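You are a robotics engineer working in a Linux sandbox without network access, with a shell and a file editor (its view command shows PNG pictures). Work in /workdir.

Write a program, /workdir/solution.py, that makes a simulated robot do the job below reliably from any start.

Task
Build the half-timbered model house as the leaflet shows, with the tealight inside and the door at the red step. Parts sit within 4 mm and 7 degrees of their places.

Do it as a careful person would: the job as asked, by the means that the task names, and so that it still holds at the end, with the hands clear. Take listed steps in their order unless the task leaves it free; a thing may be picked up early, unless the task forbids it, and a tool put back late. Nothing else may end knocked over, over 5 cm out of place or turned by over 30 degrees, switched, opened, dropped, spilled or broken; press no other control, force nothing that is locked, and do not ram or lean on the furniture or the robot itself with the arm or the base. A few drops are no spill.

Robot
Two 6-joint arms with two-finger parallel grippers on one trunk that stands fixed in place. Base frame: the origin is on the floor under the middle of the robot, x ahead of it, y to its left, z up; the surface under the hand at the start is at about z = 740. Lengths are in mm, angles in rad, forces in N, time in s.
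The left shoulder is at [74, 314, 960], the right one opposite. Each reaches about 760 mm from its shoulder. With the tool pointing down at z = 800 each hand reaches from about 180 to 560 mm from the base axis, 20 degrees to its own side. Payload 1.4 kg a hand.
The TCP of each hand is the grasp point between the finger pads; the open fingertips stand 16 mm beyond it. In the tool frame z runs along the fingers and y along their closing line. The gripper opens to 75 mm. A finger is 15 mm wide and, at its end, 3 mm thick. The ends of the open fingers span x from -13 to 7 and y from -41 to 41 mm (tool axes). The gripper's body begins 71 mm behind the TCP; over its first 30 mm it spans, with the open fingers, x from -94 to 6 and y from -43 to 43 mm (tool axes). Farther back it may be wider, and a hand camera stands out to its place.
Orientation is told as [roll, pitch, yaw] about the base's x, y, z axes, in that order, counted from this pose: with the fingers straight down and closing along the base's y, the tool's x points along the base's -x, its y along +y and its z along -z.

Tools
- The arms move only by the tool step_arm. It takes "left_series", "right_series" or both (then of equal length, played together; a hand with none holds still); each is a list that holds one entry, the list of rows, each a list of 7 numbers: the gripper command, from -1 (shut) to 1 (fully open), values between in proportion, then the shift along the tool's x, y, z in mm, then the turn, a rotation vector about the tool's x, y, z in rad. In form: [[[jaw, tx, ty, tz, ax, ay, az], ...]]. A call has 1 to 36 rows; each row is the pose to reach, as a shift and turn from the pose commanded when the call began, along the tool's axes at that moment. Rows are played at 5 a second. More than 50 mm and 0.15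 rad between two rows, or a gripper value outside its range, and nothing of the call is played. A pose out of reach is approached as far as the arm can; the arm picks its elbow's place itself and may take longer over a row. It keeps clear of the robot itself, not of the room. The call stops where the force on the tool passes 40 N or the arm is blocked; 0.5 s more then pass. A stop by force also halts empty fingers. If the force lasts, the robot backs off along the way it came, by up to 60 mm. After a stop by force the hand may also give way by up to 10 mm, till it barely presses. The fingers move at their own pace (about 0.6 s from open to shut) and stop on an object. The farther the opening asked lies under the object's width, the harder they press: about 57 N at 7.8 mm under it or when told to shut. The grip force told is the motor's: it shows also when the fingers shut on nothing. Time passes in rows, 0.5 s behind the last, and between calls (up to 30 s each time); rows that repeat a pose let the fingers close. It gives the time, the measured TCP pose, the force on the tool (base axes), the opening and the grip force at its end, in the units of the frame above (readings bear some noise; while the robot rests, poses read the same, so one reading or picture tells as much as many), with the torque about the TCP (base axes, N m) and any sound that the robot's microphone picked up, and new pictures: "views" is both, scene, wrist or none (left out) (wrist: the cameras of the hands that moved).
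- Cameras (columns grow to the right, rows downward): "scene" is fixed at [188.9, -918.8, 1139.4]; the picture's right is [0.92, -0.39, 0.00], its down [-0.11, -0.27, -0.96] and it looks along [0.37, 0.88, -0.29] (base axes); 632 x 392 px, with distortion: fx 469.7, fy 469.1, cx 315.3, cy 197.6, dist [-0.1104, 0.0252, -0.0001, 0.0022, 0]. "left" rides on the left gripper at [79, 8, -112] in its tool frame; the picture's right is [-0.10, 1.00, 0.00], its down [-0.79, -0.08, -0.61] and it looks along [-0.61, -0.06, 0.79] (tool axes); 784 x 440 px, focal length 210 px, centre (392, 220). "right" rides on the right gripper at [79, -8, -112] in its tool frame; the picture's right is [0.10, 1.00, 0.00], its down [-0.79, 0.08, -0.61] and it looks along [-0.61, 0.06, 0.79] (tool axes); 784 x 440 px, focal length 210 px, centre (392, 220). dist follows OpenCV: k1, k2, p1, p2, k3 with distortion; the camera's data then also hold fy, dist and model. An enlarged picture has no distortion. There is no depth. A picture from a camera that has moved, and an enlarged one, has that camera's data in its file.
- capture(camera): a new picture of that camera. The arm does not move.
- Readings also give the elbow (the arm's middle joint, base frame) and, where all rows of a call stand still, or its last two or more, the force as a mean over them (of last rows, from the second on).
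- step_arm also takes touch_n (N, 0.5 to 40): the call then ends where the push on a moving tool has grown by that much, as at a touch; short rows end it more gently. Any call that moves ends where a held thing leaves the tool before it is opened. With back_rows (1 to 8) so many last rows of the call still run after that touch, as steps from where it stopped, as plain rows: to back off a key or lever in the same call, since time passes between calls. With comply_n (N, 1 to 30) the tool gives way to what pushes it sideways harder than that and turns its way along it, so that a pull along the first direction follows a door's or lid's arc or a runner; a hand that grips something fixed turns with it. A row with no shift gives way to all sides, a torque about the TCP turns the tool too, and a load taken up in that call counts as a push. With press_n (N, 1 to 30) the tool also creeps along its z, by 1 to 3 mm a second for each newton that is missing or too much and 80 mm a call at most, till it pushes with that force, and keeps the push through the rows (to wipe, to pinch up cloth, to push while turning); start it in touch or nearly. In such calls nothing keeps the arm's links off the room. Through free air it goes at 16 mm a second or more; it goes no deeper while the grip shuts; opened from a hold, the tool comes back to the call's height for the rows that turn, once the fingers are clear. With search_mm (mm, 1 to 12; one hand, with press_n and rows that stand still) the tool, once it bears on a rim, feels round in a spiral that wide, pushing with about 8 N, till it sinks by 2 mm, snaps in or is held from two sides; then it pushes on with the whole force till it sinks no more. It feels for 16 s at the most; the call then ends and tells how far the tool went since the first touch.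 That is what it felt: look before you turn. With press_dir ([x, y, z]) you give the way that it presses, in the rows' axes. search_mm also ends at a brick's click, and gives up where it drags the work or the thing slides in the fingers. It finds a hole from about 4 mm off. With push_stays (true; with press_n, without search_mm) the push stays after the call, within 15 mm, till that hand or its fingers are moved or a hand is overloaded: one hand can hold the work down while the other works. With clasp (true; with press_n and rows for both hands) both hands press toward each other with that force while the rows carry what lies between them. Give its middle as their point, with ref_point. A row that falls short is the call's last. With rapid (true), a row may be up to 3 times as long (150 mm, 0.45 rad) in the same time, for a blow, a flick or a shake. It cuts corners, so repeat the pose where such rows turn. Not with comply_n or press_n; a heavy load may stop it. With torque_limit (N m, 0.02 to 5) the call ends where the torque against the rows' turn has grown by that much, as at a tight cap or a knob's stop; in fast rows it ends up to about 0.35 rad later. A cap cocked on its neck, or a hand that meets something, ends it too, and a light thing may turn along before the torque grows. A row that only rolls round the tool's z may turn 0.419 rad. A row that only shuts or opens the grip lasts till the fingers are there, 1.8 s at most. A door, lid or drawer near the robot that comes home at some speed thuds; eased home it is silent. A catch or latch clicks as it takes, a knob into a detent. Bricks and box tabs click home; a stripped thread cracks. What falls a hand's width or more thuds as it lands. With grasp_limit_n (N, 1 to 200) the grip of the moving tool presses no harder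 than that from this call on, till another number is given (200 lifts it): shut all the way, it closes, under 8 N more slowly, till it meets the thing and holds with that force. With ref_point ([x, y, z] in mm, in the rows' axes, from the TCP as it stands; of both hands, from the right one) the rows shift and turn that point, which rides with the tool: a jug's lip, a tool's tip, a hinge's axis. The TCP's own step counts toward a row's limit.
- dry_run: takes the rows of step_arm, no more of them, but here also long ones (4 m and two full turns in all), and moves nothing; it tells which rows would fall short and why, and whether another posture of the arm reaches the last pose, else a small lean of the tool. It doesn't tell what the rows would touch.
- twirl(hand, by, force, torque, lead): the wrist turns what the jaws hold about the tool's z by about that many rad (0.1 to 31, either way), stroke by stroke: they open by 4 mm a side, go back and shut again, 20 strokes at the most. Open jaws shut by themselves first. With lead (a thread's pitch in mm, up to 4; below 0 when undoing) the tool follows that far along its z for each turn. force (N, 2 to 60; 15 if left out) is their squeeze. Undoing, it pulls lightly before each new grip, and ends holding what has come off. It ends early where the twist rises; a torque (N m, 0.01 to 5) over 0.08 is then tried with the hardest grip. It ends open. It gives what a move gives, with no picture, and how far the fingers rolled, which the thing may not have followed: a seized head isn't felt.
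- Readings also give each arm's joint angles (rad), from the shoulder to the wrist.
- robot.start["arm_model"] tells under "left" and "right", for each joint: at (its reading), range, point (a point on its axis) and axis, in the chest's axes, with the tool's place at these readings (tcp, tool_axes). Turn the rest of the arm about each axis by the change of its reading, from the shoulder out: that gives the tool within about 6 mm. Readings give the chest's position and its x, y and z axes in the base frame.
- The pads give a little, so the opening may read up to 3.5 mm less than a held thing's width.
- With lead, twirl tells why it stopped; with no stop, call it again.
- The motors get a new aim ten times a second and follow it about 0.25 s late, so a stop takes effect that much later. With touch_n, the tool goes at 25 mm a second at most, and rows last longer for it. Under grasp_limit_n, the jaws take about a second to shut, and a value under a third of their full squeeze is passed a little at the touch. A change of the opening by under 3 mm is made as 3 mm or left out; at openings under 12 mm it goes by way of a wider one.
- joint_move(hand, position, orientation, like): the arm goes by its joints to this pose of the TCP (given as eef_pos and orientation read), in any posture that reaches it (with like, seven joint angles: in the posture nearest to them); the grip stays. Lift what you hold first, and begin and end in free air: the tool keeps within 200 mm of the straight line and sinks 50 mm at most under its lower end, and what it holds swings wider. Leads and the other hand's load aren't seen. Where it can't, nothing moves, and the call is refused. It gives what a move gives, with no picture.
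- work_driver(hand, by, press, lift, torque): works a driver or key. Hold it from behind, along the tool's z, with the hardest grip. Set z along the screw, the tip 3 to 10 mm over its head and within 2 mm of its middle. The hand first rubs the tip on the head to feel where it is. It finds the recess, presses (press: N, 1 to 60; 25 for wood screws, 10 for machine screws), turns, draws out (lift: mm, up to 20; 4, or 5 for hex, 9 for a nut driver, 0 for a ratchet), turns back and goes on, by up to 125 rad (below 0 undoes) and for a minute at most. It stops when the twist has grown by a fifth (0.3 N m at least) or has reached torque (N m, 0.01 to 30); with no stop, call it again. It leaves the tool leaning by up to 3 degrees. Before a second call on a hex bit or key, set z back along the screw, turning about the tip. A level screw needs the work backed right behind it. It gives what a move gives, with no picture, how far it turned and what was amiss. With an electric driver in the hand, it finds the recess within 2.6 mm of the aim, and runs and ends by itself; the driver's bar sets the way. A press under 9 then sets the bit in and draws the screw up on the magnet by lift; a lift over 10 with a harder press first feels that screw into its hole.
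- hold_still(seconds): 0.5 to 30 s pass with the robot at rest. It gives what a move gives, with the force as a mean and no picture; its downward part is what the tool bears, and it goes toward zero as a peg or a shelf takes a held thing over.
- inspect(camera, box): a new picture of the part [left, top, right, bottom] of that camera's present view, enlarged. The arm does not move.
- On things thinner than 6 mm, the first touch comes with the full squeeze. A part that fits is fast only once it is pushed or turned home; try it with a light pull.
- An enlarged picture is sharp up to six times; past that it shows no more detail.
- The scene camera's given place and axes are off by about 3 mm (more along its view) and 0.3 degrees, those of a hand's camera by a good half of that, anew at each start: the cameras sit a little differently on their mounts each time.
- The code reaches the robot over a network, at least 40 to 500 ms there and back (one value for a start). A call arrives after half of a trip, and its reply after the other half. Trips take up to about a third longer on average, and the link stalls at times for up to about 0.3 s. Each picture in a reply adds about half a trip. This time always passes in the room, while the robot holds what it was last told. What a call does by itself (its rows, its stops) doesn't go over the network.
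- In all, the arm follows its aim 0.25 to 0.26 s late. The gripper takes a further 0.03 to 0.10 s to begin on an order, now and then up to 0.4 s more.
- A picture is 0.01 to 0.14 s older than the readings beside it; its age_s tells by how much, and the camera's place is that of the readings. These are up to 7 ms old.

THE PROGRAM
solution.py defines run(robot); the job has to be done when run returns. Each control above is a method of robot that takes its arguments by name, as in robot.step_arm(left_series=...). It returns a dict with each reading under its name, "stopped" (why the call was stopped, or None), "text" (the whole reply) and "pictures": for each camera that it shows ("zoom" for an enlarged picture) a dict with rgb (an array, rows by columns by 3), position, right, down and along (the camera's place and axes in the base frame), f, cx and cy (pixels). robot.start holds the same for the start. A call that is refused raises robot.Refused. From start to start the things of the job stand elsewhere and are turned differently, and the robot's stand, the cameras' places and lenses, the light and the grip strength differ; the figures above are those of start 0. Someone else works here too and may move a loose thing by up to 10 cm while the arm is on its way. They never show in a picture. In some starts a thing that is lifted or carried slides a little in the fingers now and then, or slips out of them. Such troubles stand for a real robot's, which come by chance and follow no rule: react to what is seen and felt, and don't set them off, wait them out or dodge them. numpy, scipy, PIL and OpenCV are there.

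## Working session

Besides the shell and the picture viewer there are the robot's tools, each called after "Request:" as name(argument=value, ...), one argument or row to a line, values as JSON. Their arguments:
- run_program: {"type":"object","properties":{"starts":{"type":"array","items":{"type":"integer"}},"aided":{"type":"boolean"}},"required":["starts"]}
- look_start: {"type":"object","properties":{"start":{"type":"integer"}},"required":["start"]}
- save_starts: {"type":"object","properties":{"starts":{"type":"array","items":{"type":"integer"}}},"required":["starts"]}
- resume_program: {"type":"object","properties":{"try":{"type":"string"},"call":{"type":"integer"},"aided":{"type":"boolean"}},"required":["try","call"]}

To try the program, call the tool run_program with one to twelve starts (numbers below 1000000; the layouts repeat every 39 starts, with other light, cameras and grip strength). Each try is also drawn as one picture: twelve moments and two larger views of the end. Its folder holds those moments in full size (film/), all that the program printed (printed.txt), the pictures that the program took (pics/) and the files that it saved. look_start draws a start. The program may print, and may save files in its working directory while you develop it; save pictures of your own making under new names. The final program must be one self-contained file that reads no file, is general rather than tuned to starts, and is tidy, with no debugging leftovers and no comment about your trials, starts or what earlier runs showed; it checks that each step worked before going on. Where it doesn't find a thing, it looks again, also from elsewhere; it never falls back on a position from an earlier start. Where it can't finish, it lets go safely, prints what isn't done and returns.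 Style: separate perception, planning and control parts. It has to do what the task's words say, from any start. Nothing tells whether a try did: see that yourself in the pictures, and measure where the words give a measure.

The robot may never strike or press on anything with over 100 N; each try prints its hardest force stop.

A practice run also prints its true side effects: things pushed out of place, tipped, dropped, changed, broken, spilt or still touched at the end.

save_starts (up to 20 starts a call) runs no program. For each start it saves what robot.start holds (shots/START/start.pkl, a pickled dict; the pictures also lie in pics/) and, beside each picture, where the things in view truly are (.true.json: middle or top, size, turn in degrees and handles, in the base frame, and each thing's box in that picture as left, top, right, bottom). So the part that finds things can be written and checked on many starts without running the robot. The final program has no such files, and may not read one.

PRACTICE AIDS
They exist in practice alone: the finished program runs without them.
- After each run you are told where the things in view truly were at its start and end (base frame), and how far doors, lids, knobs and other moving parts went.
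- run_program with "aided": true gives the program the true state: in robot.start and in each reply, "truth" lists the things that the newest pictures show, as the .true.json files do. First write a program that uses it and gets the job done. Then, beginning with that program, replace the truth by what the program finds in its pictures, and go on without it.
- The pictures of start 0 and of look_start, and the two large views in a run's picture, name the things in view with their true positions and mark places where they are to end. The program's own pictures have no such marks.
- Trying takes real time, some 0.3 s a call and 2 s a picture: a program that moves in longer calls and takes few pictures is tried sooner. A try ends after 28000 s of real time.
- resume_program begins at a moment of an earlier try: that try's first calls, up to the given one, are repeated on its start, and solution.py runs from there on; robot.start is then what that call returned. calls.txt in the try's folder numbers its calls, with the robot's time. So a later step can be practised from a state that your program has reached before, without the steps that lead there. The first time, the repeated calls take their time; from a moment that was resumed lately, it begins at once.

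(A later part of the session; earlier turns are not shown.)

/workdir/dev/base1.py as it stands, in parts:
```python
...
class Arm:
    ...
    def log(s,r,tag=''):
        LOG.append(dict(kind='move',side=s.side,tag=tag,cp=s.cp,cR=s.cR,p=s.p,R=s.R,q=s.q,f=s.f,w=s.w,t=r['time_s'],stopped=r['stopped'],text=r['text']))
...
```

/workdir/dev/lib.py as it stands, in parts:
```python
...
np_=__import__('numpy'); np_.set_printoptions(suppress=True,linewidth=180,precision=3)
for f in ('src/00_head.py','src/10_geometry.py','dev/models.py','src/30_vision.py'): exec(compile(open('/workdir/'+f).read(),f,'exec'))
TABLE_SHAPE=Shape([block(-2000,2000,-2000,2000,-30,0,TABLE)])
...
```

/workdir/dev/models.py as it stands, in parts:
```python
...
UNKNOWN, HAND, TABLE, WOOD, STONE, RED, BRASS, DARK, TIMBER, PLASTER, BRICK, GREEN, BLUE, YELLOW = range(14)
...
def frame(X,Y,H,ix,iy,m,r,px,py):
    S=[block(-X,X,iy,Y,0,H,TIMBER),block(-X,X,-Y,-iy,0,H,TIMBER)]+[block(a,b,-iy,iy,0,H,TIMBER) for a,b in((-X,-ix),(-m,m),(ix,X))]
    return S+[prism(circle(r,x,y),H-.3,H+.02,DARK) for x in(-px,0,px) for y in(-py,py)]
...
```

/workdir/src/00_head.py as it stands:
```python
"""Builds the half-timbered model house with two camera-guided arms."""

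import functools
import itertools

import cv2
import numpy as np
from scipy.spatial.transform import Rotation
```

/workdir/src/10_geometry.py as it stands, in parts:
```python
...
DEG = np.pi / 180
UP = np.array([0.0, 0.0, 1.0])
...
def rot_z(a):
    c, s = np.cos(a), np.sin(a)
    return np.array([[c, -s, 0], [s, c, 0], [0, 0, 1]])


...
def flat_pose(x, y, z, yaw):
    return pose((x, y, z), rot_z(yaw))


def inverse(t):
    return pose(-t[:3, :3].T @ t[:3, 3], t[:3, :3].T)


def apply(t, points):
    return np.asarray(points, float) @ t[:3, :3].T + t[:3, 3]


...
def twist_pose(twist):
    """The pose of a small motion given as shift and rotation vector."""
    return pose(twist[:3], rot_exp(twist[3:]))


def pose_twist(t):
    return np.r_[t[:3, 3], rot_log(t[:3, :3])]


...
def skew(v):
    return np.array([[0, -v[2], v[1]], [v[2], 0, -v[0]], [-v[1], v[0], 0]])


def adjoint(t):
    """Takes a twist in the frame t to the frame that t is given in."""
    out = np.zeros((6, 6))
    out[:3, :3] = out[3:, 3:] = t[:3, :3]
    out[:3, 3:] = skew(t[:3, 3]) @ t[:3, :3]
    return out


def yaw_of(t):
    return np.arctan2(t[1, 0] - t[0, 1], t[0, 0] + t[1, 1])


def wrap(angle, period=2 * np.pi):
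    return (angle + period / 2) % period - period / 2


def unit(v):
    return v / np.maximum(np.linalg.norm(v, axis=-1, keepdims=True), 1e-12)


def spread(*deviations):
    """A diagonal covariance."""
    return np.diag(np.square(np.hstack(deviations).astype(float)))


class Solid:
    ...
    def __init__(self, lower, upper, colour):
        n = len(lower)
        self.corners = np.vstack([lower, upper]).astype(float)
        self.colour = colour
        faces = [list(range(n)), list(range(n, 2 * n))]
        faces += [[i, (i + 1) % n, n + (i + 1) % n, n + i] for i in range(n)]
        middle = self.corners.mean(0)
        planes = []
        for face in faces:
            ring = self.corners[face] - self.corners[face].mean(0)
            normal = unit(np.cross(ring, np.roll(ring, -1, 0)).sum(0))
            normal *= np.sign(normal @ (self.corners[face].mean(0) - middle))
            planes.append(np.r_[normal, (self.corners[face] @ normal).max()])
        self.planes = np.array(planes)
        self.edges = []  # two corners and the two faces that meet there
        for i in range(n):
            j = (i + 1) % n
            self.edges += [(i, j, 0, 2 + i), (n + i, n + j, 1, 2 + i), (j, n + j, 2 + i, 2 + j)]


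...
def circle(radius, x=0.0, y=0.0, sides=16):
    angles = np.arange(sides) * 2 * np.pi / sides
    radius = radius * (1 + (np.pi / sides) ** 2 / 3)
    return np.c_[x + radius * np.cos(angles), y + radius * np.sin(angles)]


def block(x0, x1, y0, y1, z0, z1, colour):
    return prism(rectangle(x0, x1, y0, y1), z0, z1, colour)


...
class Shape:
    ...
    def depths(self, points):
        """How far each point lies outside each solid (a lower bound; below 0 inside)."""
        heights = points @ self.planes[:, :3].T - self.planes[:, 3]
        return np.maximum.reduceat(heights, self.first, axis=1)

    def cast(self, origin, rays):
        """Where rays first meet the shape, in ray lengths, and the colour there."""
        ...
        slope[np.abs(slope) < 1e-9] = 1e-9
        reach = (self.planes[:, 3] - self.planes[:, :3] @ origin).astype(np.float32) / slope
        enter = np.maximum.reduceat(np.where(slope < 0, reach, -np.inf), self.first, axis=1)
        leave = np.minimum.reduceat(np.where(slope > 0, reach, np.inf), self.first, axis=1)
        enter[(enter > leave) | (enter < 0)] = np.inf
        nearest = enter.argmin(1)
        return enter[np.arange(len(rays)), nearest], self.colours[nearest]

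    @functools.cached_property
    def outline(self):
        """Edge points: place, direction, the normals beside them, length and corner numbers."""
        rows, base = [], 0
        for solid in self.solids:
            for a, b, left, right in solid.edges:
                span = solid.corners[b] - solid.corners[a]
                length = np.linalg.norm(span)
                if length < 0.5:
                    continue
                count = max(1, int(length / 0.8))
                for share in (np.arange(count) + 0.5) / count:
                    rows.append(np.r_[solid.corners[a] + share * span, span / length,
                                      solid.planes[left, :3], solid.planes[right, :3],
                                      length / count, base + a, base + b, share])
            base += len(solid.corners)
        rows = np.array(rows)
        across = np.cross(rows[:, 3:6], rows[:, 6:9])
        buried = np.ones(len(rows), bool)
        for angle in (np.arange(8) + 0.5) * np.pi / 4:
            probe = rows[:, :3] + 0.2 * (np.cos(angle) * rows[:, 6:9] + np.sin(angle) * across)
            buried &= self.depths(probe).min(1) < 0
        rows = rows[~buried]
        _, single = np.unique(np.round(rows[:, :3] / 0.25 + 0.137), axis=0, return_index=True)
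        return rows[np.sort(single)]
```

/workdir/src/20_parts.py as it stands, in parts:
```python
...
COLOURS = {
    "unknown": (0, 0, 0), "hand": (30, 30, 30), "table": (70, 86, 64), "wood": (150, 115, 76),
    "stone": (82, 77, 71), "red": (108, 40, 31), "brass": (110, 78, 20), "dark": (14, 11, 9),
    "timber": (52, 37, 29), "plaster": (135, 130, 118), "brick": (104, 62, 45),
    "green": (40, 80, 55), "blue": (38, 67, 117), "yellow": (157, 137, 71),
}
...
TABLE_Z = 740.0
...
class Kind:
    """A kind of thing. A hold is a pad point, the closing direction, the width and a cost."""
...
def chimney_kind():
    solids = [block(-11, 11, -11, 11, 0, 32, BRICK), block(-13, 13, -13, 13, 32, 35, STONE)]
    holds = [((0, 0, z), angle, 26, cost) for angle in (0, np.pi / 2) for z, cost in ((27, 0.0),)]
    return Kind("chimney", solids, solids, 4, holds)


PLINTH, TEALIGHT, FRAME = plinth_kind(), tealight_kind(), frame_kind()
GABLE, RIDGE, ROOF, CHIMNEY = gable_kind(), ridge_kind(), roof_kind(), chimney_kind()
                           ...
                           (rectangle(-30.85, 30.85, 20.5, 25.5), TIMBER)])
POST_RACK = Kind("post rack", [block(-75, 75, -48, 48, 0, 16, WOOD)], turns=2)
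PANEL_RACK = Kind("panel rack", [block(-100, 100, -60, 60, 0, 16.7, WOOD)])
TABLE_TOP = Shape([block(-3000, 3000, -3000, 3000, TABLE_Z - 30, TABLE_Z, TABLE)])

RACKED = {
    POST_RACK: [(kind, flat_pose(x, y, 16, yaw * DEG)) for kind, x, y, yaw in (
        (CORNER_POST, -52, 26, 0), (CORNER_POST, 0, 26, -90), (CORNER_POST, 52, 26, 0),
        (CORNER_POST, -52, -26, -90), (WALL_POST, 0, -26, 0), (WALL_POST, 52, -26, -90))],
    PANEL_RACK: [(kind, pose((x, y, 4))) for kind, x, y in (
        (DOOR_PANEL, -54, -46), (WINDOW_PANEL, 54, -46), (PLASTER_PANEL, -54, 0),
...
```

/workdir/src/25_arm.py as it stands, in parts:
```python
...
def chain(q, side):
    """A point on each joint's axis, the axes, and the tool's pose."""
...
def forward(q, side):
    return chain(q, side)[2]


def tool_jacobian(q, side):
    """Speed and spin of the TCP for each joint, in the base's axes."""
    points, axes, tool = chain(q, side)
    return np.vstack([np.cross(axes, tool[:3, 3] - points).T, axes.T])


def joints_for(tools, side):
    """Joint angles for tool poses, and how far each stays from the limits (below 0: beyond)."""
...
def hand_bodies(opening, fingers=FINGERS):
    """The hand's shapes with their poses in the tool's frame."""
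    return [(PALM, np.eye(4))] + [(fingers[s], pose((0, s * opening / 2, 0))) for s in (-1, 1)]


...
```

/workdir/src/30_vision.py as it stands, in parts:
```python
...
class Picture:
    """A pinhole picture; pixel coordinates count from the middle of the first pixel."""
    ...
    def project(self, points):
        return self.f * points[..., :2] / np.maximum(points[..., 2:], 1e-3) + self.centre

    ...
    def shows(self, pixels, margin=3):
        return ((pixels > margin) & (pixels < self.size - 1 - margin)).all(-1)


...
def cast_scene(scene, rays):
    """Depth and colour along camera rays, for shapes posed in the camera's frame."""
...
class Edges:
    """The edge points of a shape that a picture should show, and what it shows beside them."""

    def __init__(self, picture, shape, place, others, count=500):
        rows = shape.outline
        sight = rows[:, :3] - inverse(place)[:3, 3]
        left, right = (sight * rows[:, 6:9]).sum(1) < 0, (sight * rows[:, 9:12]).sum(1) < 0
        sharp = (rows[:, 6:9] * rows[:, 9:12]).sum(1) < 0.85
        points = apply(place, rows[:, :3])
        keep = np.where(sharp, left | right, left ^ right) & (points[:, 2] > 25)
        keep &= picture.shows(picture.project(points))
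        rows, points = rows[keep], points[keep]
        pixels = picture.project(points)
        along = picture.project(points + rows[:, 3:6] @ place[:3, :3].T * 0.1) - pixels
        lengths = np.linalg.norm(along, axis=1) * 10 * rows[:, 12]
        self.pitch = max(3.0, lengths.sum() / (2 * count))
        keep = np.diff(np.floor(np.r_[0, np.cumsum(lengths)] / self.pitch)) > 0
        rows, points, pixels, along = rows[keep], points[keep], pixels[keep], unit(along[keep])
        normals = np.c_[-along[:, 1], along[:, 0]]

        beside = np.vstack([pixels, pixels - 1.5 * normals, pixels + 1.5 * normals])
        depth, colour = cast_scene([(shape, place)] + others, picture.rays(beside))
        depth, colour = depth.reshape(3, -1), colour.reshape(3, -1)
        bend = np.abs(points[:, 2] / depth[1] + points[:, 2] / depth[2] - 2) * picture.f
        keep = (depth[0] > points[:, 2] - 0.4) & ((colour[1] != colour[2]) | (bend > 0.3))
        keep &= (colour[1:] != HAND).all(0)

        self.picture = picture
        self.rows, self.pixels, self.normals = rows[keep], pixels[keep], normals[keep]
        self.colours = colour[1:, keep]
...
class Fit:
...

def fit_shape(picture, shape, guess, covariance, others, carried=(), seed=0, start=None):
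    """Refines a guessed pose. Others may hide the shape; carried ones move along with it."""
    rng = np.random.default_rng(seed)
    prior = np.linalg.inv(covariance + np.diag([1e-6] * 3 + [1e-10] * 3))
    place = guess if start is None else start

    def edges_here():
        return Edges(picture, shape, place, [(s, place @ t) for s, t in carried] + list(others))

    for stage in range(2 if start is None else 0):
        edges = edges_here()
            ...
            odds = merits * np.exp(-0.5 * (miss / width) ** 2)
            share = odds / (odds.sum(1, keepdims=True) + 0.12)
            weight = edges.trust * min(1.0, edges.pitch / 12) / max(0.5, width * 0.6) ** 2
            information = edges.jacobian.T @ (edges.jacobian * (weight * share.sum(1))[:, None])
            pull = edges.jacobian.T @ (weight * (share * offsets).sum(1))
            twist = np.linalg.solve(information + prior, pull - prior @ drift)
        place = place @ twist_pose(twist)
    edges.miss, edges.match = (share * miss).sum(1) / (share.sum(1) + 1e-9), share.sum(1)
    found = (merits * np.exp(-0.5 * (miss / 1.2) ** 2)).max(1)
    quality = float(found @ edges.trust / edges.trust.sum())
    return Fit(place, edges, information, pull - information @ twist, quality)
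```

View /workdir/v/m.png

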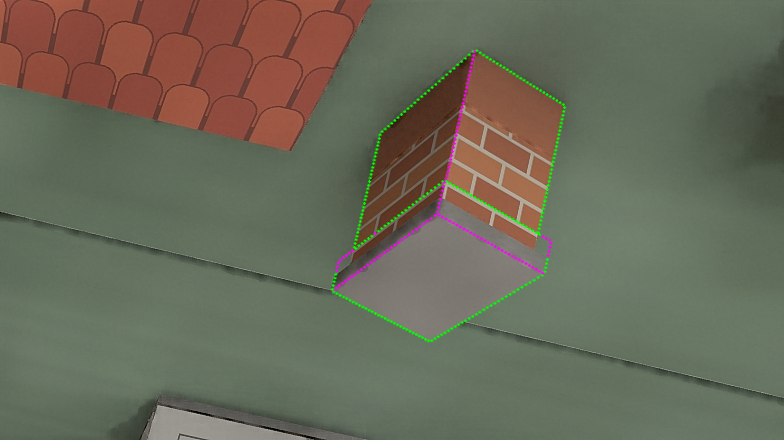

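```bash
cd /workdir; cp src/30_vision.py dev/vision_old.py; sed -i "s#'src/30_vision.py'#'dev/vision_old.py'#" dev/lib.py
python3 - <<'E'
import re
p='/workdir/src/20_parts.py'; s=open(p).read()
s=s.replace("[block(-11, 11, -11, 11, 0, 32, BRICK), block(-13, 13, -13, 13, 32, 35, STONE)]","[block(-11.8, 11.8, -11.8, 11.8, 0, 34.5, BRICK), block(-13.7, 13.7, -13.7, 13.7, 34.5, 37.5, STONE)]")
s=s.replace("angle, 26, cost) for angle in (0, np.pi / 2) for z, cost in ((27, 0.0),)]","angle, 27.4, cost) for angle in (0, np.pi / 2) for z, cost in ((29, 0.0),)]")
open(p,'w').write(s)

p='/workdir/src/10_geometry.py'; s=open(p).read()
s=s.replace('''        planes = []
        for face in faces:''','''        planes, self.faces = [], faces
        for face in faces:''')
s+='''
    @functools.cached_property
    def probes(self):
        """Points along the edges, close enough together to find where two shapes meet."""
        points = [np.linspace(s.corners[a], s.corners[b], int(np.linalg.norm(s.corners[a] - s.corners[b]) / 7) + 2)
                  for s in self.solids for a, b, _, _ in s.edges]
        points = np.unique(np.round(np.vstack(points), 1), axis=0)
        return points[self.depths(points).min(1) > -0.5]

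    @functools.cached_property
    def skin(self):
        """Points strewn over the surface: place, normal, colour and the area that each stands for."""
        rng, rows = np.random.default_rng(0), []
        for solid in self.solids:
            for face, plane in zip(solid.faces, solid.planes):
                first, *rest = solid.corners[face]
                for b, c in zip(rest, rest[1:]):
                    area = np.linalg.norm(np.cross(b - first, c - first)) / 2
                    count = int(area / 25) + 1
                    points = rng.dirichlet([1, 1, 1], count) @ np.array([first, b, c])
                    rows.append(np.c_[points, np.tile(np.r_[plane[:3], solid.colour, area / count], (count, 1))])
        rows = np.vstack(rows)
        return rows[self.depths(rows[:, :3] + 0.005 * rows[:, 3:6]).min(1) > 0]


class Group:
    """Shapes that are taken as one rigid body, each with its pose in the group's frame."""

    def __init__(self, members):
        self.members = members
        self.corners = np.vstack([apply(place, shape.corners) for shape, place in members])

    def posed(self, place):
        return [(shape, place @ inner) for shape, inner in self.members]

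    def gather(self, name, vectors):
        """The members' rows of this name in the group's frame; the last column tells the member."""
        blocks = []
        for number, (shape, place) in enumerate(self.members):
            rows = getattr(shape, name).copy()
            for k in range(0, 3 * vectors + 3, 3):
                rows[:, k:k + 3] = rows[:, k:k + 3] @ place[:3, :3].T
            rows[:, :3] += place[:3, 3]
            blocks.append(np.c_[rows, np.full(len(rows), number)])
        return np.vstack(blocks)

    @functools.cached_property
    def outline(self):
        return self.gather("outline", 3)

    @functools.cached_property
    def skin(self):
        return self.gather("skin", 1)
'''
s=s.replace('''        """Edge points: place, direction, the normals beside them, length and corner numbers."""
        rows, base = [], 0''','''        """Edge points: place, direction, the normals beside them and the length that each stands for."""
        rows = []''')
s=s.replace('''                for share in (np.arange(count) + 0.5) / count:
                    rows.append(np.r_[solid.corners[a] + share * span, span / length,
                                      solid.planes[left, :3], solid.planes[right, :3],
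                                      length / count, base + a, base + b, share])
            base += len(solid.corners)
        rows = np.array(rows)
''','''                points = solid.corners[a] + np.outer((np.arange(count) + 0.5) / count, span)
                same = np.r_[span / length, solid.planes[left, :3], solid.planes[right, :3], length / count]
                rows.append(np.c_[points, np.tile(same, (count, 1))])
        rows = np.vstack(rows)
''')
import shutil; shutil.copy(p,'/workdir/dev/geometry_old.py')
open(p,'w').write(s)

p='/workdir/src/30_vision.py'; s=open(p).read()
s=s.replace('''    """The edge points of a shape that a picture should show, and what it shows beside them."""

    def __init__(self, picture, shape, place, others, count=500):
        rows = shape.outline''','''    """The edge points of a group that a picture should show, and what it shows beside them."""

    def __init__(self, picture, group, place, others, count=500):
        rows = group.outline''')
s=s.replace("cast_scene([(shape, place)] + others,","cast_scene(group.posed(place) + others,")
s=s.replace('''def fit_shape(picture, shape, guess, covariance, others, carried=(), seed=0, start=None):
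    """Refines a guessed pose. Others may hide the shape; carried ones move along with it."""
    rng = np.random.default_rng(seed)''','''def fit_edges(picture, group, guess, covariance, others, start=None):
    """Refines a guessed pose in the camera's frame, where the others may hide parts of the group."""
    rng = np.random.default_rng(0)''')
s=s.replace('''    def edges_here():
        return Edges(picture, shape, place, [(s, place @ t) for s, t in carried] + list(others))

''','')
s=s.replace("edges_here()","Edges(picture, group, place, others)")
s=s.replace('''    found = (merits * np.exp(-0.5 * (miss / 1.2) ** 2)).max(1)
    quality = float(found @ edges.trust / edges.trust.sum())''','''    edges.found = (merits * np.exp(-0.5 * (miss / 1.2) ** 2)).max(1)
    quality = float(edges.found @ edges.trust / edges.trust.sum())''')
open(p,'w').write(s)
E
sed -i "s#'src/10_geometry.py'#'dev/geometry_old.py'#" dev/lib.py
cat > src/35_search.py <<'E'
# ======================================================================
# Perception: finding things on the table by their colours
# ======================================================================

# Redness, blueness and brightness (logarithms, against the table's), and how far each may stray.
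TINTS = {
    TABLE: ((0.00, 0.00, -0.10), (0.09, 0.10, 0.70)),
    WOOD: ((0.44, -0.14, 0.30), (0.10, 0.11, 0.50)),
    STONE: ((0.24, 0.17, -0.10), (0.07, 0.08, 0.40)),
    RED: ((0.95, 0.06, -0.25), (0.20, 0.12, 0.40)),
    BRASS: ((0.46, -0.60, 0.00), (0.15, 0.30, 0.60)),
    DARK: ((0.35, 0.10, -1.10), (0.20, 0.15, 0.50)),
    TIMBER: ((0.42, 0.08, -0.60), (0.13, 0.10, 0.35)),
    PLASTER: ((0.22, 0.16, 0.45), (0.07, 0.08, 0.40)),
    BRICK: ((0.62, 0.02, -0.10), (0.18, 0.12, 0.45)),
    GREEN: ((-0.35, -0.03, -0.10), (0.18, 0.12, 0.45)),
    BLUE: ((-0.25, 0.70, 0.00), (0.20, 0.25, 0.45)),
    YELLOW: ((0.32, -0.32, 0.50), (0.10, 0.15, 0.45)),
}
UNSEEN = 0.3  # the match that a hidden point counts for


def tints_of(logs):
    return np.stack([logs[..., 0] - logs[..., 1], logs[..., 2] - logs[..., 1], logs.mean(-1)], -1)


def table_tint(picture):
    """The tint of the green table top, which takes out a camera's colour cast."""
    tints = tints_of(picture.logs[::4, ::4]).reshape(-1, 3)
    greenness = -tints[:, 0] - tints[:, 1]
    tint = np.median(tints[greenness > np.percentile(greenness, 70)], 0)
    for _ in range(4):
        tint = np.median(tints[np.linalg.norm(tints[:, :2] - tint[:2], axis=1) < 0.12], 0)
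    return tint


def silhouette(picture, bodies, grow=0):
    """The pixels that shapes cover, which are posed in the camera's frame."""
    mask = np.zeros(picture.size[::-1], np.uint8)
    for shape, place in bodies:
        for solid in shape.solids:
            corners = apply(place, solid.corners)
            if corners[:, 2].min() > 5:
                pixels = np.clip(picture.project(corners), -5000, 5000)
                cv2.fillConvexPoly(mask, cv2.convexHull(np.rint(pixels).astype(np.int32)), 1)
    return cv2.dilate(mask, np.ones((2 * grow + 1,) * 2, np.uint8)) > 0


class Template:
    """Coloured points on a group that rests on the table, and bare table around it."""

    def __init__(self, group, rest, count=150):
        rng = np.random.default_rng(0)
        skin = group.skin
        points, normals = apply(rest, skin[:, :3]), skin[:, 3:6] @ rest[:3, :3].T
        odds = skin[:, 7] * (normals[:, 2] > -0.3) * np.where(normals[:, 2] > 0.5, 1.0, 0.6)
        for shape, place in group.posed(rest):
            odds *= shape.depths(apply(inverse(place), points + 0.3 * normals)).min(1) > 0
        colours = skin[:, 6].astype(int)
        odds /= np.sqrt(np.bincount(colours, odds)[colours] + 1e-9)
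        chosen = np.searchsorted(np.cumsum(odds), (np.arange(count) + 0.5) / count * odds.sum())
        rim = cv2.convexHull(apply(rest, group.corners)[:, :2].astype(np.float32))[:, 0]
        sides = np.roll(rim, -1, 0) - rim
        lengths = np.linalg.norm(sides, axis=1)
        side = np.searchsorted(np.cumsum(lengths), (np.arange(count // 4) + 0.5) / (count // 4) * lengths.sum())
        outward = unit(np.c_[sides[side, 1], -sides[side, 0]])
        around = rim[side] + rng.random((len(side), 1)) * sides[side] + 7 * outward
        self.rest, self.count = rest, count
        self.points = np.vstack([points[chosen], np.c_[around, np.full(len(side), TABLE_Z)]])
        self.normals = np.vstack([normals[chosen], np.c_[outward, np.full(len(side), 0.25)]])
        self.colours = np.r_[colours[chosen], np.full(len(side), TABLE)]


class ColourView:
    """How well each pixel of a picture matches each colour of the kit."""

    def __init__(self, picture, tint, camera, covered):
        self.picture, self.camera = picture, camera
        tints = tints_of(picture.logs) - tint.astype(np.float32)
        self.match = np.zeros((len(COLOURS),) + tints.shape[:2], np.float16)
        for colour, (mean, stray) in TINTS.items():
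            miss = np.square((tints - np.float32(mean)) / np.float32(stray)).sum(-1)
            self.match[colour] = np.exp(-0.25 * miss)
        self.covered = covered.copy()

    def scores(self, template, tries):
        """How well the template matches at each x, y and yaw."""
        cos, sin = np.cos(tries[:, 2:3]), np.sin(tries[:, 2:3])
        turns = np.zeros((len(tries), 3, 3), np.float32)
        turns[:, 0, :2], turns[:, 1, :2], turns[:, 2, 2] = np.c_[cos, -sin], np.c_[sin, cos], 1
        offsets = (np.c_[tries[:, :2], np.zeros(len(tries))] - self.camera[:3, 3]).astype(np.float32)
        sights = template.points.astype(np.float32) @ turns.transpose(0, 2, 1) + offsets[:, None]
        middle = unit(sights.mean(1))
        weights = np.maximum(-np.einsum("nij,ni->nj", turns, middle) @ template.normals.T, 0) ** 0.5
        pixels = np.rint(self.picture.project(sights @ self.camera[:3, :3].astype(np.float32))).astype(int)
        seen = self.picture.shows(pixels, 0)
        columns, rows = (np.where(seen, pixels[..., k], 0) for k in (0, 1))
        seen &= ~self.covered[rows, columns]
        match = np.where(seen, self.match[template.colours, rows, columns], np.float32(UNSEEN))
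        return (match * weights).sum(1) / (weights.sum(1) + 1e-6)

    def search(self, template, allowed, most=3):
        """The best matching poses, among the positions that the function allows."""
        rng = np.random.default_rng(0)
        foreign = (1 - self.match[TABLE, ::2, ::2].astype(np.float32)) * ~self.covered[::2, ::2]
        tries = []
        for colour in np.unique(template.colours[:template.count]):
            odds = np.cumsum((self.match[colour, ::2, ::2] * foreign).ravel() ** 3, dtype=float)
            points = template.points[template.colours == colour]
            points = np.repeat(points, 6000 // template.count, 0)
            spots = np.minimum(np.searchsorted(odds, rng.random(len(points)) * odds[-1]), len(odds) - 1)
            rays = self.picture.rays(2.0 * np.c_[spots % foreign.shape[1], spots // foreign.shape[1]])
            rays = rays @ self.camera[:3, :3].T
            hits = self.camera[:3, 3] + rays * ((points[:, 2] - self.camera[2, 3]) / np.minimum(rays[:, 2], -0.05))[:, None]
            yaws = rng.random(len(points)) * 2 * np.pi
            arms = (points[:, 0] + 1j * points[:, 1]) * np.exp(1j * yaws)
            tries.append(np.c_[hits[:, 0] - arms.real, hits[:, 1] - arms.imag, yaws])
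        tries = np.vstack(tries)
        tries = tries[allowed(tries[:, :2])][:4000]
        if not len(tries):
            return []
        size = np.linalg.norm(template.points[:, :2], axis=1).max()
        for keep, step in ((24, 0.14), (14, 0.08), (10, 0.05), (8, 0.025), (most, 0.0)):
            scores = self.scores(template, tries)
            best = []
            while len(best) < keep and scores.max() > 0:
                top = scores.argmax()
                best.append(np.r_[tries[top], scores[top]])
                apart = np.hypot(*(tries[:, :2] - tries[top, :2]).T) + size * np.abs(wrap(tries[:, 2] - tries[top, 2]))
                scores[apart < 0.5 * size] = 0
            best = np.array(best).reshape(-1, 4)
            jitter = rng.normal(size=(50 * len(best), 3)) * step * np.array([size, size, 1.5])
            tries = np.vstack([best[:, :3], np.repeat(best[:, :3], 50, 0) + jitter])
        return [(score, flat_pose(x, y, 0, yaw) @ template.rest) for x, y, yaw, score in best]
E
cat > src/40_world.py <<'E'
# ======================================================================
# Perception: one Kalman filter over the arms' errors and the poses of all things
# ======================================================================

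OFFSET_ERROR = np.array([1.5, 3.5, 4.0, 3.0, 2.0, 1.5]) * DEG  # of each joint's reading
FLEX_ERROR = np.array([0.0, 2.0, 2.0, 2.0, 2.0, 0.0]) * DEG  # under the hand's weight
PLAY_ERROR = np.array([0.2, 0.12, 0.12, 0.12, 0.25, 0.25]) * DEG
FIT_FLOOR = spread([0.12] * 3, [0.12 * DEG] * 3)  # what no picture tells better
ON_TABLE = spread(150, 150, 0.3, 0.1 * DEG, 0.1 * DEG, 1.0)


class Node:
    """A frame with an uncertain pose on its support: the room (None), a hand or a thing."""

    def __init__(self, support, place, slot):
        self.support, self.place, self.slot = support, place, slot

    @property
    def pose(self):
        return self.place if self.support is None else self.support.pose @ self.place

    def jacobian(self, size):
        """How the filter's states move the frame, as twists in the base frame."""
        out = np.zeros((6, size)) if self.support is None else self.support.jacobian(size)
        out[:, self.slot] += adjoint(self.pose)
        return out

    def correct(self, change):
        self.place = self.place @ twist_pose(change[self.slot])


class Thing(Node):
    def __init__(self, kind, support, place, slot):
        super().__init__(support, place, slot)
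        self.kind = kind


class Hand:
    """An arm's readings, and its offsets, flex and play, which lead from them to the truth."""

    def __init__(self, name, slot):
        self.name, self.side, self.slot = name, 1 if name == "right" else -1, slot
        self.errors = np.zeros(18)
        self.support = self.camera = self.tint = None
        self.read_joints, self.opening = np.zeros(6), FULL_OPENING

    def effects(self, q):
        """The joint errors that each state causes in this posture."""
        points, axes, tool = chain(q, self.side)
        load = (np.cross(apply(tool, (-44, 0, -110)) - points, -UP) * axes).sum(1) / 300
        return np.hstack([np.eye(6), np.diag(load), np.eye(6)])

    def error_at(self, q):
        return self.effects(q) @ self.errors

    def update(self):
        self.joints = self.read_joints + self.error_at(self.read_joints)
        self.pose = forward(self.joints, self.side)

    def jacobian(self, size):
        points, axes, _ = chain(self.joints, self.side)
        out = np.zeros((6, size))
        out[:, self.slot] = np.vstack([np.cross(points, axes).T, axes.T]) @ self.effects(self.read_joints)
        return out

    def correct(self, change):
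        self.errors = self.errors + change[self.slot]
        self.update()


class World:
    def __init__(self):
        self.covariance = np.zeros((0, 0))
        self.nodes, self.things, self.hands = [], [], []

    def new_slot(self, covariance):
        size = len(self.covariance)
        self.covariance = np.pad(self.covariance, (0, len(covariance)))
        self.covariance[size:, size:] = covariance
        return slice(size, size + len(covariance))

    def add_hand(self, name):
        hand = Hand(name, None)
        covariance = spread(OFFSET_ERROR, FLEX_ERROR, PLAY_ERROR)
        # The tool is turned by degrees, but displaced by some millimetres only.
        for q in (np.array([0.3, 0.4, 1.4, 1.3, 1.57, 0.0]), np.array([0.0, 0.9, 1.1, 0.7, 1.57, 0.0])):
            shift = tool_jacobian(q, hand.side)[:3] @ hand.effects(q)
            spreading = covariance @ shift.T
            covariance -= spreading @ np.linalg.solve(shift @ spreading + 7.0 ** 2 * np.eye(3), spreading.T)
        hand.slot = self.new_slot(covariance)
        self.nodes.append(hand)
        self.hands.append(hand)
        return hand

    def add_camera(self, support, place, covariance):
        self.nodes.append(Node(support, place, self.new_slot(covariance)))
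        return self.nodes[-1]

    def add_thing(self, kind, support, place, covariance):
        self.things.append(Thing(kind, support, place, self.new_slot(covariance)))
        self.nodes.append(self.things[-1])
        return self.things[-1]

    def take_readings(self, hand, joints, opening):
        """After a move, the play in the joints is in part a new one."""
        travel = np.abs(joints - hand.read_joints)
        if travel.max() > 1e-4:
            kept = np.exp(-travel / 0.5 - 0.15 * np.minimum(travel / 0.004, 1))
            play = np.arange(hand.slot.stop - 6, hand.slot.stop)
            self.covariance[play] *= kept[:, None]
            self.covariance[:, play] *= kept
            self.covariance[play, play] += (1 - kept ** 2) * PLAY_ERROR ** 2
            hand.errors[-6:] *= kept
        hand.read_joints, hand.opening = joints, opening
        hand.update()

    def relative_jacobian(self, node, other):
        """How the states move a frame against another, as twists in the frame itself."""
        size = len(self.covariance)
        return adjoint(inverse(node.pose)) @ (node.jacobian(size) - (0 if other is None else other.jacobian(size)))

    def doubt(self, node, other):
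        jacobian = self.relative_jacobian(node, other)
        return jacobian @ self.covariance @ jacobian.T

    def loosen(self, node, covariance):
        self.covariance[node.slot, node.slot] += covariance

    def reset(self, node, support, place, covariance):
        """Forgets what was known of a pose."""
        node.support, node.place = support, place
        self.covariance[node.slot] = self.covariance[:, node.slot] = 0
        self.loosen(node, covariance)

    def hand_over(self, node, support):
        """Lets a thing ride on another support from now on, where it is."""
        change = np.eye(len(self.covariance))
        change[node.slot] = self.relative_jacobian(node, support)
        node.place = node.pose if support is None else inverse(support.pose) @ node.pose
        node.support = support
        self.covariance = change @ self.covariance @ change.T

    def absorb(self, node, other, place, information, pull=None):
        """Takes in a measurement of a frame's pose in another frame."""
        pull = np.zeros(6) if pull is None else pull
        applied = np.zeros(len(self.covariance))
        for _ in range(4):
            jacobian = self.relative_jacobian(node, other)
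            believed = node.pose if other is None else inverse(other.pose) @ node.pose
            miss = pose_twist(inverse(believed) @ place) + jacobian @ applied
            spreading = self.covariance @ jacobian.T
            gain = spreading @ np.linalg.inv(np.eye(6) + information @ jacobian @ spreading)
            change = gain @ (information @ miss + pull) - applied
            for each in self.nodes:
                each.correct(change)
            applied += change
            if np.abs(jacobian @ change * [1, 1, 1, 100, 100, 100]).max() < 1.5:
                break
        self.covariance -= gain @ information @ spreading.T
        self.covariance = (self.covariance + self.covariance.T) / 2

    def absorb_fit(self, thing, camera, fit):
        """Takes in a fit, no surer than the floor allows about the middle of what was seen."""
        lever = adjoint(pose(fit.edges.rows[:, :3].mean(0)))
        soften = np.linalg.inv(np.eye(6) + fit.information @ lever @ FIT_FLOOR @ lever.T)
        self.absorb(thing, camera, fit.place, soften @ fit.information, soften @ fit.pull)

    def riders(self, support):
        return [thing for thing in self.things if thing.support is support]

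    def group(self, thing):
        """A thing together with all that stands on it."""
        return Group([(thing.kind.shape, np.eye(4))] + [(rider.kind.shape, rider.place) for rider in self.riders(thing)])
E
cat > build.sh <<'E'
#!/bin/bash
# ./build.sh [extra dev files...]  -> solution.py
cd /workdir; : > solution.py; first=1
for f in src/*.py "$@"; do [ $first = 1 ] || printf '\n\n' >> solution.py; first=0; cat $f >> solution.py; done
python3 -m py_compile solution.py
E
chmod +x build.sh
cat > dev/new.py <<'E'
import sys,pickle,glob,time,json
import numpy as np; np.set_printoptions(suppress=True,linewidth=180,precision=2)
for f in sorted(glob.glob('/workdir/src/*.py')): exec(compile(open(f).read(),f,'exec'))
def show(pic,sc=1):
    im=cv2.resize(pic.rgb[...,::-1],None,fx=sc,fy=sc,interpolation=cv2.INTER_CUBIC); return (255*(im/255.)**0.7).astype(np.uint8)
def draw(im,e,sc=1):
    if e is None: return im
    for p,k in zip(e.pixels,getattr(e,'match',np.ones(len(e.pixels)))):
        cv2.circle(im,tuple(int(v) for v in np.rint(((p+.5)*sc-.5)*8)),5,(0,255,0) if k>.5 else (255,0,255),-1,cv2.LINE_AA,3)
    return im
def tile(ims,cols,out='v/m.png',sc=1):
    h=max(i.shape[0] for i in ims); w=max(i.shape[1] for i in ims)
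    M=np.zeros((-(-len(ims)//cols)*h,cols*w,3),np.uint8)
    for k,i in enumerate(ims): M[k//cols*h:k//cols*h+i.shape[0],k%cols*w:k%cols*w+i.shape[1]]=i
    cv2.imwrite('/workdir/'+out,M if sc==1 else cv2.resize(M,None,fx=sc,fy=sc,interpolation=cv2.INTER_AREA))
E
time python3 -c "exec(open('dev/new.py').read())
q=np.array([.3,.5,1.4,1.0,1.3,.7])
for s in(1,-1): print(joints_for(forward(q,s),s))"
```

```text
(array([0.3, 0.5, 1.4, 1. , 1.3, 0.7]), np.float64(0.5350000000000006))
(array([0.3, 0.5, 1.4, 1. , 1.3, 0.7]), np.float64(0.5350000000000006))
real	0m0.843s
user	0m0.775s
sys	0m0.104s
```

```bash
cd /workdir; cat > src/45_sight.py <<'E'
# ======================================================================
# Perception: keeping the world up to date from the hands' cameras
# ======================================================================

WORK_AREA = np.array([[110.0, -700.0], [860.0, 750.0]])
GOOD_FIT = 0.42
GOOD_MATCH = 0.42


def in_work_area(positions):
    return ((positions > WORK_AREA[0]) & (positions < WORK_AREA[1])).all(-1)


class View:
    """A picture from a hand's camera, with the readings that belong to it."""

    def __init__(self, data, hand):
        self.picture, self.hand = Picture(data), hand
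        self.readings = hand.read_joints, hand.opening
        if hand.tint is None:
            hand.tint = table_tint(self.picture)

    @functools.cached_property
    def colours(self):
        return ColourView(self.picture, self.hand.tint)


class Sight:
    def __init__(self, world):
        self.world = world

    @contextlib.contextmanager
    def through(self, view):
        """Puts the hand where it was for this view, and gives its camera."""
        now = view.hand.read_joints, view.hand.opening
        self.world.take_readings(view.hand, *view.readings)
        yield view.hand.camera
        self.world.take_readings(view.hand, *now)

    def bodies(self, camera, without=()):
        """The hands and the known things, posed in a camera's frame."""
        back = inverse(camera.pose)
        out = [(thing.kind.shape, back @ thing.pose) for thing in self.world.things if thing not in without]
        for hand in self.world.hands:
            out += [(shape, back @ hand.pose @ place) for shape, place in hand_bodies(hand.opening, FINGER_SHADES)]
        return out

    def fit(self, view, thing, covariance=None):
        """Fits a thing, with all that stands on it, to a view."""
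        camera = view.hand.camera
        if covariance is None:
            covariance = 1.5 * self.world.doubt(thing, camera) + spread([0.4] * 3, [0.3 * DEG] * 3)
        others = self.bodies(camera, [thing] + self.world.riders(thing)) + [(TABLE_TOP, inverse(camera.pose))]
        return fit_edges(view.picture, self.world.group(thing), inverse(camera.pose) @ thing.pose, covariance, others)

    def refine(self, view, thing, least=GOOD_FIT):
        """Measures a thing where it is believed to be, and tells whether it is there."""
        with self.through(view) as camera:
            fit = self.fit(view, thing)
            if fit.quality < least:
                return False
            self.world.absorb_fit(thing, camera, fit)
        return True

    def candidates(self, view, thing, rests, allowed):
        with self.through(view) as camera:
            known = self.bodies(camera, [thing] + self.world.riders(thing))
            view.colours.aim(camera.pose, silhouette(view.picture, known, 2))
            group = self.world.group(thing)
            return [(score, place, view) for rest in rests
                    for score, place in view.colours.search(Template(group, rest), allowed)]

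    def try_candidate(self, view, thing, place):
        """Fits a thing near a pose that its colours suggest; also gives the match of its colours there."""
        with self.through(view) as camera:
            self.world.reset(thing, None, place, lying_doubt(place))
            covariance = self.world.doubt(thing, camera)
            middle = thing.kind.shape.middle
            ray = unit(middle - apply(inverse(place), camera.pose[:3, 3]))
            across = (np.eye(3) - np.outer(ray, ray)) @ np.c_[np.eye(3), -skew(middle)]
            told = np.vstack([across / 4.0, np.r_[0, 0, 0, place[2, :3]] * thing.kind.shape.radius / 5.0])
            return self.fit(view, thing, np.linalg.inv(np.linalg.inv(covariance) + told.T @ told))

    def find(self, views, thing, allowed=in_work_area, rests=None):
        """Searches the views for a thing on the table, and tells whether it was found."""
        rests = rests or [pose((0, 0, TABLE_Z + thing.kind.stand))]
        before = thing.support, thing.place
        found = [each for view in views for each in self.candidates(view, thing, rests, allowed)]
        found.sort(key=lambda each: -each[0])
        best = (0.0,)
        for score, place, view in found[:6]:
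            if score < GOOD_MATCH or score + 0.8 < best[0]:
                break
            for turn in (0, np.pi)[:1 + (thing.kind in LOPSIDED)]:
                turned = pose(place[:3, 3], rot_z(turn) @ place[:3, :3])
                fit = self.try_candidate(view, thing, turned)
                if fit.quality > GOOD_FIT and score + fit.quality > best[0]:
                    best = score + fit.quality, turned, view, fit
        if len(best) == 1:
            self.world.reset(thing, *before, ON_TABLE)
            return False
        _, place, view, fit = best
        with self.through(view) as camera:
            self.world.reset(thing, None, place, lying_doubt(place))
            self.world.absorb_fit(thing, camera, fit)
        for other in views:
            if other is not view:
                self.refine(other, thing, 0.55)
        return True
E
python3 - <<'E'
p='/workdir/src/00_head.py'; s=open(p).read()
s=s.replace("import functools","import contextlib\nimport functools"); open(p,'w').write(s)
p='/workdir/src/35_search.py'; s=open(p).read()
s=s.replace('''    def __init__(self, picture, tint, camera, covered):
        self.picture, self.camera = picture, camera
''','''    def __init__(self, picture, tint):
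        self.picture, self.camera, self.covered = picture, None, None
''').replace('''        self.covered = covered.copy()
''','''
    def aim(self, camera, covered):
        """Takes the camera's pose, and the pixels that are explained already."""
        self.camera, self.covered = camera, covered
''')
open(p,'w').write(s)
p='/workdir/src/40_world.py'; s=open(p).read()
s=s.replace('''

class Node:''','''

def lying_doubt(place):
    """The doubt about a thing that lies somewhere on the table, in its own axes."""
    turn = adjoint(pose(rotation=place[:3, :3].T))
    return turn @ ON_TABLE @ turn.T


class Node:''',1)
open(p,'w').write(s)
p='/workdir/src/20_parts.py'; s=open(p).read()
s=s.replace('''POST_RACK = Kind("post rack", [block(-75, 75, -48, 48, 0, 16, WOOD)], turns=2)''','''POST_RACK = Kind("post rack", [block(-75, 75, -48, 48, 0, 16, WOOD)])''')
s=s.replace('''TABLE_TOP =''','''LOPSIDED = (PLINTH, ROOF, POST_RACK)  # these look nearly the same when turned half round
TABLE_TOP =''')
open(p,'w').write(s)
E
cat > dev/surv.py <<'E'
exec(open('/workdir/dev/new.py').read())
def load(s,run='010'):
    L=pickle.load(open(f'/workdir/runs/{run}_start{s}/log.pkl','rb'))
    W=World(); H={n:W.add_hand(n) for n in('left','right')}; V=[]
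    for l in L:
        if l['kind']!='pic' or l['tag']!='zoom': continue
        h=H[l['side']]; T=pose(l['p'],l['R']); W.take_readings(h,joints_for(T,h.side)[0],l['w'])
        v=View(l['pic'],h); V.append(v)
        if h.camera is None: h.camera=W.add_camera(h,inverse(T)@v.picture.told,spread([2]*3,[.2*DEG]*3))
    return W,V
def survey(W,V,verbose=False):
    S=Sight(W); out=[]
    for kind in (PLINTH,PANEL_RACK,POST_RACK,FRAME,ROOF,ROOF,GABLE,GABLE,RIDGE,CHIMNEY,TEALIGHT):
        t=W.add_thing(kind,None,pose((0,0,-5000)),ON_TABLE)
        for k,pl in RACKED.get(kind,[]): W.add_thing(k,t,pl,spread([.3]*3,[1*DEG]*3))
        t0=time.time(); ok=S.find(V,t); out.append((t,ok,time.time()-t0))
    return S,out
if __name__=='__main__':
  ims=[]; stats=[]
  for s in map(int,sys.argv[1:]):
    W,V=load(s); S,out=survey(W,V); txt=''
    for t,ok,dt in out:
        best=0
        for v in V:
            with S.through(v): f=S.fit(v,t) if ok else None
            if f and f.quality>best and f.count>40: best=f.quality
        p=t.pose; txt+=f' {t.kind.name[:6]} {p[0,3]:.0f},{p[1,3]:.0f},{yaw_of(p)/DEG:.0f} q{best:.2f}|' if ok else f' **{t.kind.name} MISSING|'
    print(s,txt,f'{sum(o[2] for o in out):.1f}s')
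    row=[]
    for v in V:
        im=show(v.picture)
        with S.through(v) as cam:
            for t,ok,dt in out:
                if ok: draw(im,Edges(v.picture,W.group(t),inverse(cam.pose)@t.pose,S.bodies(cam,[t]+W.riders(t))))
            px=np.random.default_rng(0).integers(0,[784,440],(40000,2))
            cs=[cast_scene(S.bodies(cam),v.picture.rays(px+d))[1] for d in((0,0),(1.5,0),(-1.5,0),(0,1.5),(0,-1.5))]
            k=(np.array(cs)==cs[0]).all(0)&(cs[0]>HAND)
            stats.append(np.c_[cs[0][k],tints_of(v.picture.logs[px[k,1],px[k,0]])-v.hand.tint])
        row.append(im[::-1,::-1])
    ims+=[row[2],row[3],row[0],row[1]]
  tile(ims[:8],2); A=np.vstack(stats)
  for c,n in enumerate(COLOURS):
    a=A[A[:,0]==c,1:]
    if len(a): print(n,len(a),np.median(a,0),(np.percentile(a,90,0)-np.percentile(a,10,0))/2.56)
E
time python3 dev/surv.py 0 1 2 3
```

```text
0  plinth 399,57,152 q0.75| panel  465,306,-100 q0.84| post r 407,480,2 q0.67| timber 451,-177,75 q0.82| roof h 629,367,-90 q0.84| roof h 601,-205,-90 q0.85| gable 421,-348,125 q0.83| gable 719,-410,91 q0.84| ridge  636,68,69 q0.73| chimne 640,-72,73 q0.82| **tealight MISSING| 12.1s
1  plinth 469,72,-84 q0.68| panel  411,313,-95 q0.85| post r 410,502,-1 q0.72| timber 267,-121,175 q0.77| roof h 556,-201,-88 q0.84| roof h 618,329,-64 q0.86| gable 751,-352,67 q0.85| gable 388,-314,90 q0.90| ridge  583,81,88 q0.68| chimne 664,-48,-36 q0.82| **tealight MISSING| 14.3s
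2  plinth 449,59,-31 q0.68| panel  499,315,-86 q0.83| post r 488,492,-3 q0.65| timber 475,-199,55 q0.82| roof h 668,353,-90 q0.85| roof h 632,-171,-90 q0.85| gable 727,-448,171 q0.87| **gable MISSING| ridge  676,63,84 q0.69| chimne 506,-507,-128 q0.79| **tealight MISSING| 19.1s
3  plinth 420,6,-84 q0.72| panel  497,241,-92 q0.80| post r 321,375,-16 q0.68| timber 415,-215,34 q0.86| roof h 709,314,-158 q0.85| roof h 603,-250,-85 q0.86| gable 754,-400,79 q0.91| gable 389,-389,137 q0.83| ridge  584,-26,-84 q0.75| chimne 672,-37,74 q0.84| **tealight MISSING| 15.1s
wood 38788 [ 0.37 -0.11  0.24] [0.03 0.04 0.35]
stone 7966 [ 0.2   0.14 -0.11] [0.02 0.03 0.3 ]
red 15834 [ 0.91 -0.01 -0.17] [0.04 0.04 0.18]
brass 432 [ 0.42 -0.52 -0.13] [0.05 0.21 0.31]
dark 586 [ 0.39 -0.11 -1.  ] [0.11 0.16 0.53]
timber 19627 [ 0.37  0.04 -0.53] [0.05 0.06 0.38]
plaster 3147 [0.19 0.14 0.55] [0.02 0.02 0.31]
brick 2570 [ 0.57 -0.04 -0.07] [0.05 0.04 0.28]
green 413 [-0.36 -0.1  -0.31] [0.07 0.02 0.14]
blue 168 [-0.24  0.71 -0.03] [0.07 0.05 0.05]
yellow 306 [ 0.3  -0.28  0.48] [0.05 0.15 0.28]
real	1m17.665s
user	2m22.601s
sys	0m2.031s
```

```bash
cd /workdir; python3 - <<'E'
import re
p='/workdir/src/35_search.py'; s=open(p).read()
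a=s.index('TINTS = {'); b=s.index('}',a)+1
s=s[:a]+'''TINTS = {
    TABLE: ((0.00, 0.00, -0.10), (0.06, 0.07, 0.80)),
    WOOD: ((0.37, -0.11, 0.24), (0.06, 0.06, 0.50)),
    STONE: ((0.20, 0.14, -0.11), (0.045, 0.05, 0.35)),
    RED: ((0.90, -0.01, -0.17), (0.11, 0.08, 0.40)),
    BRASS: ((0.42, -0.52, -0.10), (0.10, 0.25, 0.50)),
    DARK: ((0.35, -0.05, -1.00), (0.14, 0.16, 0.50)),
    TIMBER: ((0.37, 0.04, -0.53), (0.08, 0.07, 0.40)),
    PLASTER: ((0.19, 0.13, 0.55), (0.045, 0.06, 0.40)),
    BRICK: ((0.58, -0.04, -0.07), (0.11, 0.07, 0.45)),
    GREEN: ((-0.36, -0.10, -0.25), (0.12, 0.07, 0.45)),
    BLUE: ((-0.24, 0.70, 0.00), (0.14, 0.16, 0.45)),
    YELLOW: ((0.30, -0.28, 0.48), (0.07, 0.15, 0.45)),
}'''+s[b:]
open(p,'w').write(s)
E
cat > /tmp/t.py <<'E'
__name__='x'
exec(open('/workdir/dev/surv.py').read())
import cProfile,pstats
W,V=load(2); pr=cProfile.Profile(); pr.enable(); S,out=survey(W,V); pr.disable()
pstats.Stats(pr).sort_stats('tottime').print_stats(12)
for t,ok,dt in out:
    if not ok:
        F=sorted([e for v in V for e in S.candidates(v,t,[pose((0,0,740))],in_work_area)],key=lambda e:-e[0])
        for sc,pl,v in F[:4]:
            f=S.try_candidate(v,t,pl); print(t.kind.name,round(sc,2),pl[:2,3],V.index(v),f.quality,f.count)
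        t.place=pose((0,0,-5000))
tile([show(V[k].picture)[::-1,::-1] for k in(2,3,0,1)],2)
E
OMP_NUM_THREADS=1 OPENBLAS_NUM_THREADS=1 python3 /tmp/t.py | grep -v '^$' | cut -c1-150
```

```text
         1145897 function calls (1144809 primitive calls) in 12.299 seconds
   Ordered by: internal time
   List reduced from 322 to 12 due to restriction <12>
   ncalls  tottime  percall  cumtime  percall filename:lineno(function)
    24636    2.301    0.000    2.301    0.000 {method 'reduce' of 'numpy.ufunc' objects}
      220    2.234    0.010    5.841    0.027 /workdir/src/35_search.py:89(scores)
     6379    1.229    0.000    1.229    0.000 /workdir/src/30_vision.py:20(project)
      140    1.068    0.008    1.838    0.013 /workdir/src/30_vision.py:124(search_twist)
     3357    0.685    0.000    0.685    0.000 {method 'reduceat' of 'numpy.ufunc' objects}
      927    0.491    0.001    1.336    0.001 /workdir/src/30_vision.py:26(shows)
        4    0.490    0.122    0.758    0.189 /workdir/src/35_search.py:77(__init__)
       44    0.342    0.008    6.455    0.147 /workdir/src/35_search.py:105(search)
     1565    0.323    0.000    0.955    0.001 /workdir/src/10_geometry.py:172(cast)
      357    0.258    0.001    2.114    0.006 /workdir/src/30_vision.py:53(__init__)
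    16628    0.247    0.000    0.247    0.000 {method 'astype' of 'numpy.ndarray' objects}
      660    0.213    0.000    0.214    0.000 /workdir/src/35_search.py:100(<genexpr>)
gable 0.53 [ 430.82 -397.21] 1 0.6894748566789531 355
gable 0.52 [ 662.26 -565.29] 3 0.1664503447580698 356
gable 0.52 [ 653.07 -562.8 ] 3 0.1796240202742746 395
gable 0.51 [ 429.76 -397.55] 1 0.6924783212816795 366
tealight 0.72 [ 689.12 -578.61] 3 0.24195794579445903 69
tealight 0.72 [ 690.69 -579.18] 3 0.23995075223684267 69
tealight 0.72 [792.41 326.77] 2 0.30553977250653896 51
tealight 0.72 [ 695.22 -580.45] 3 0.22711773103665148 70
```

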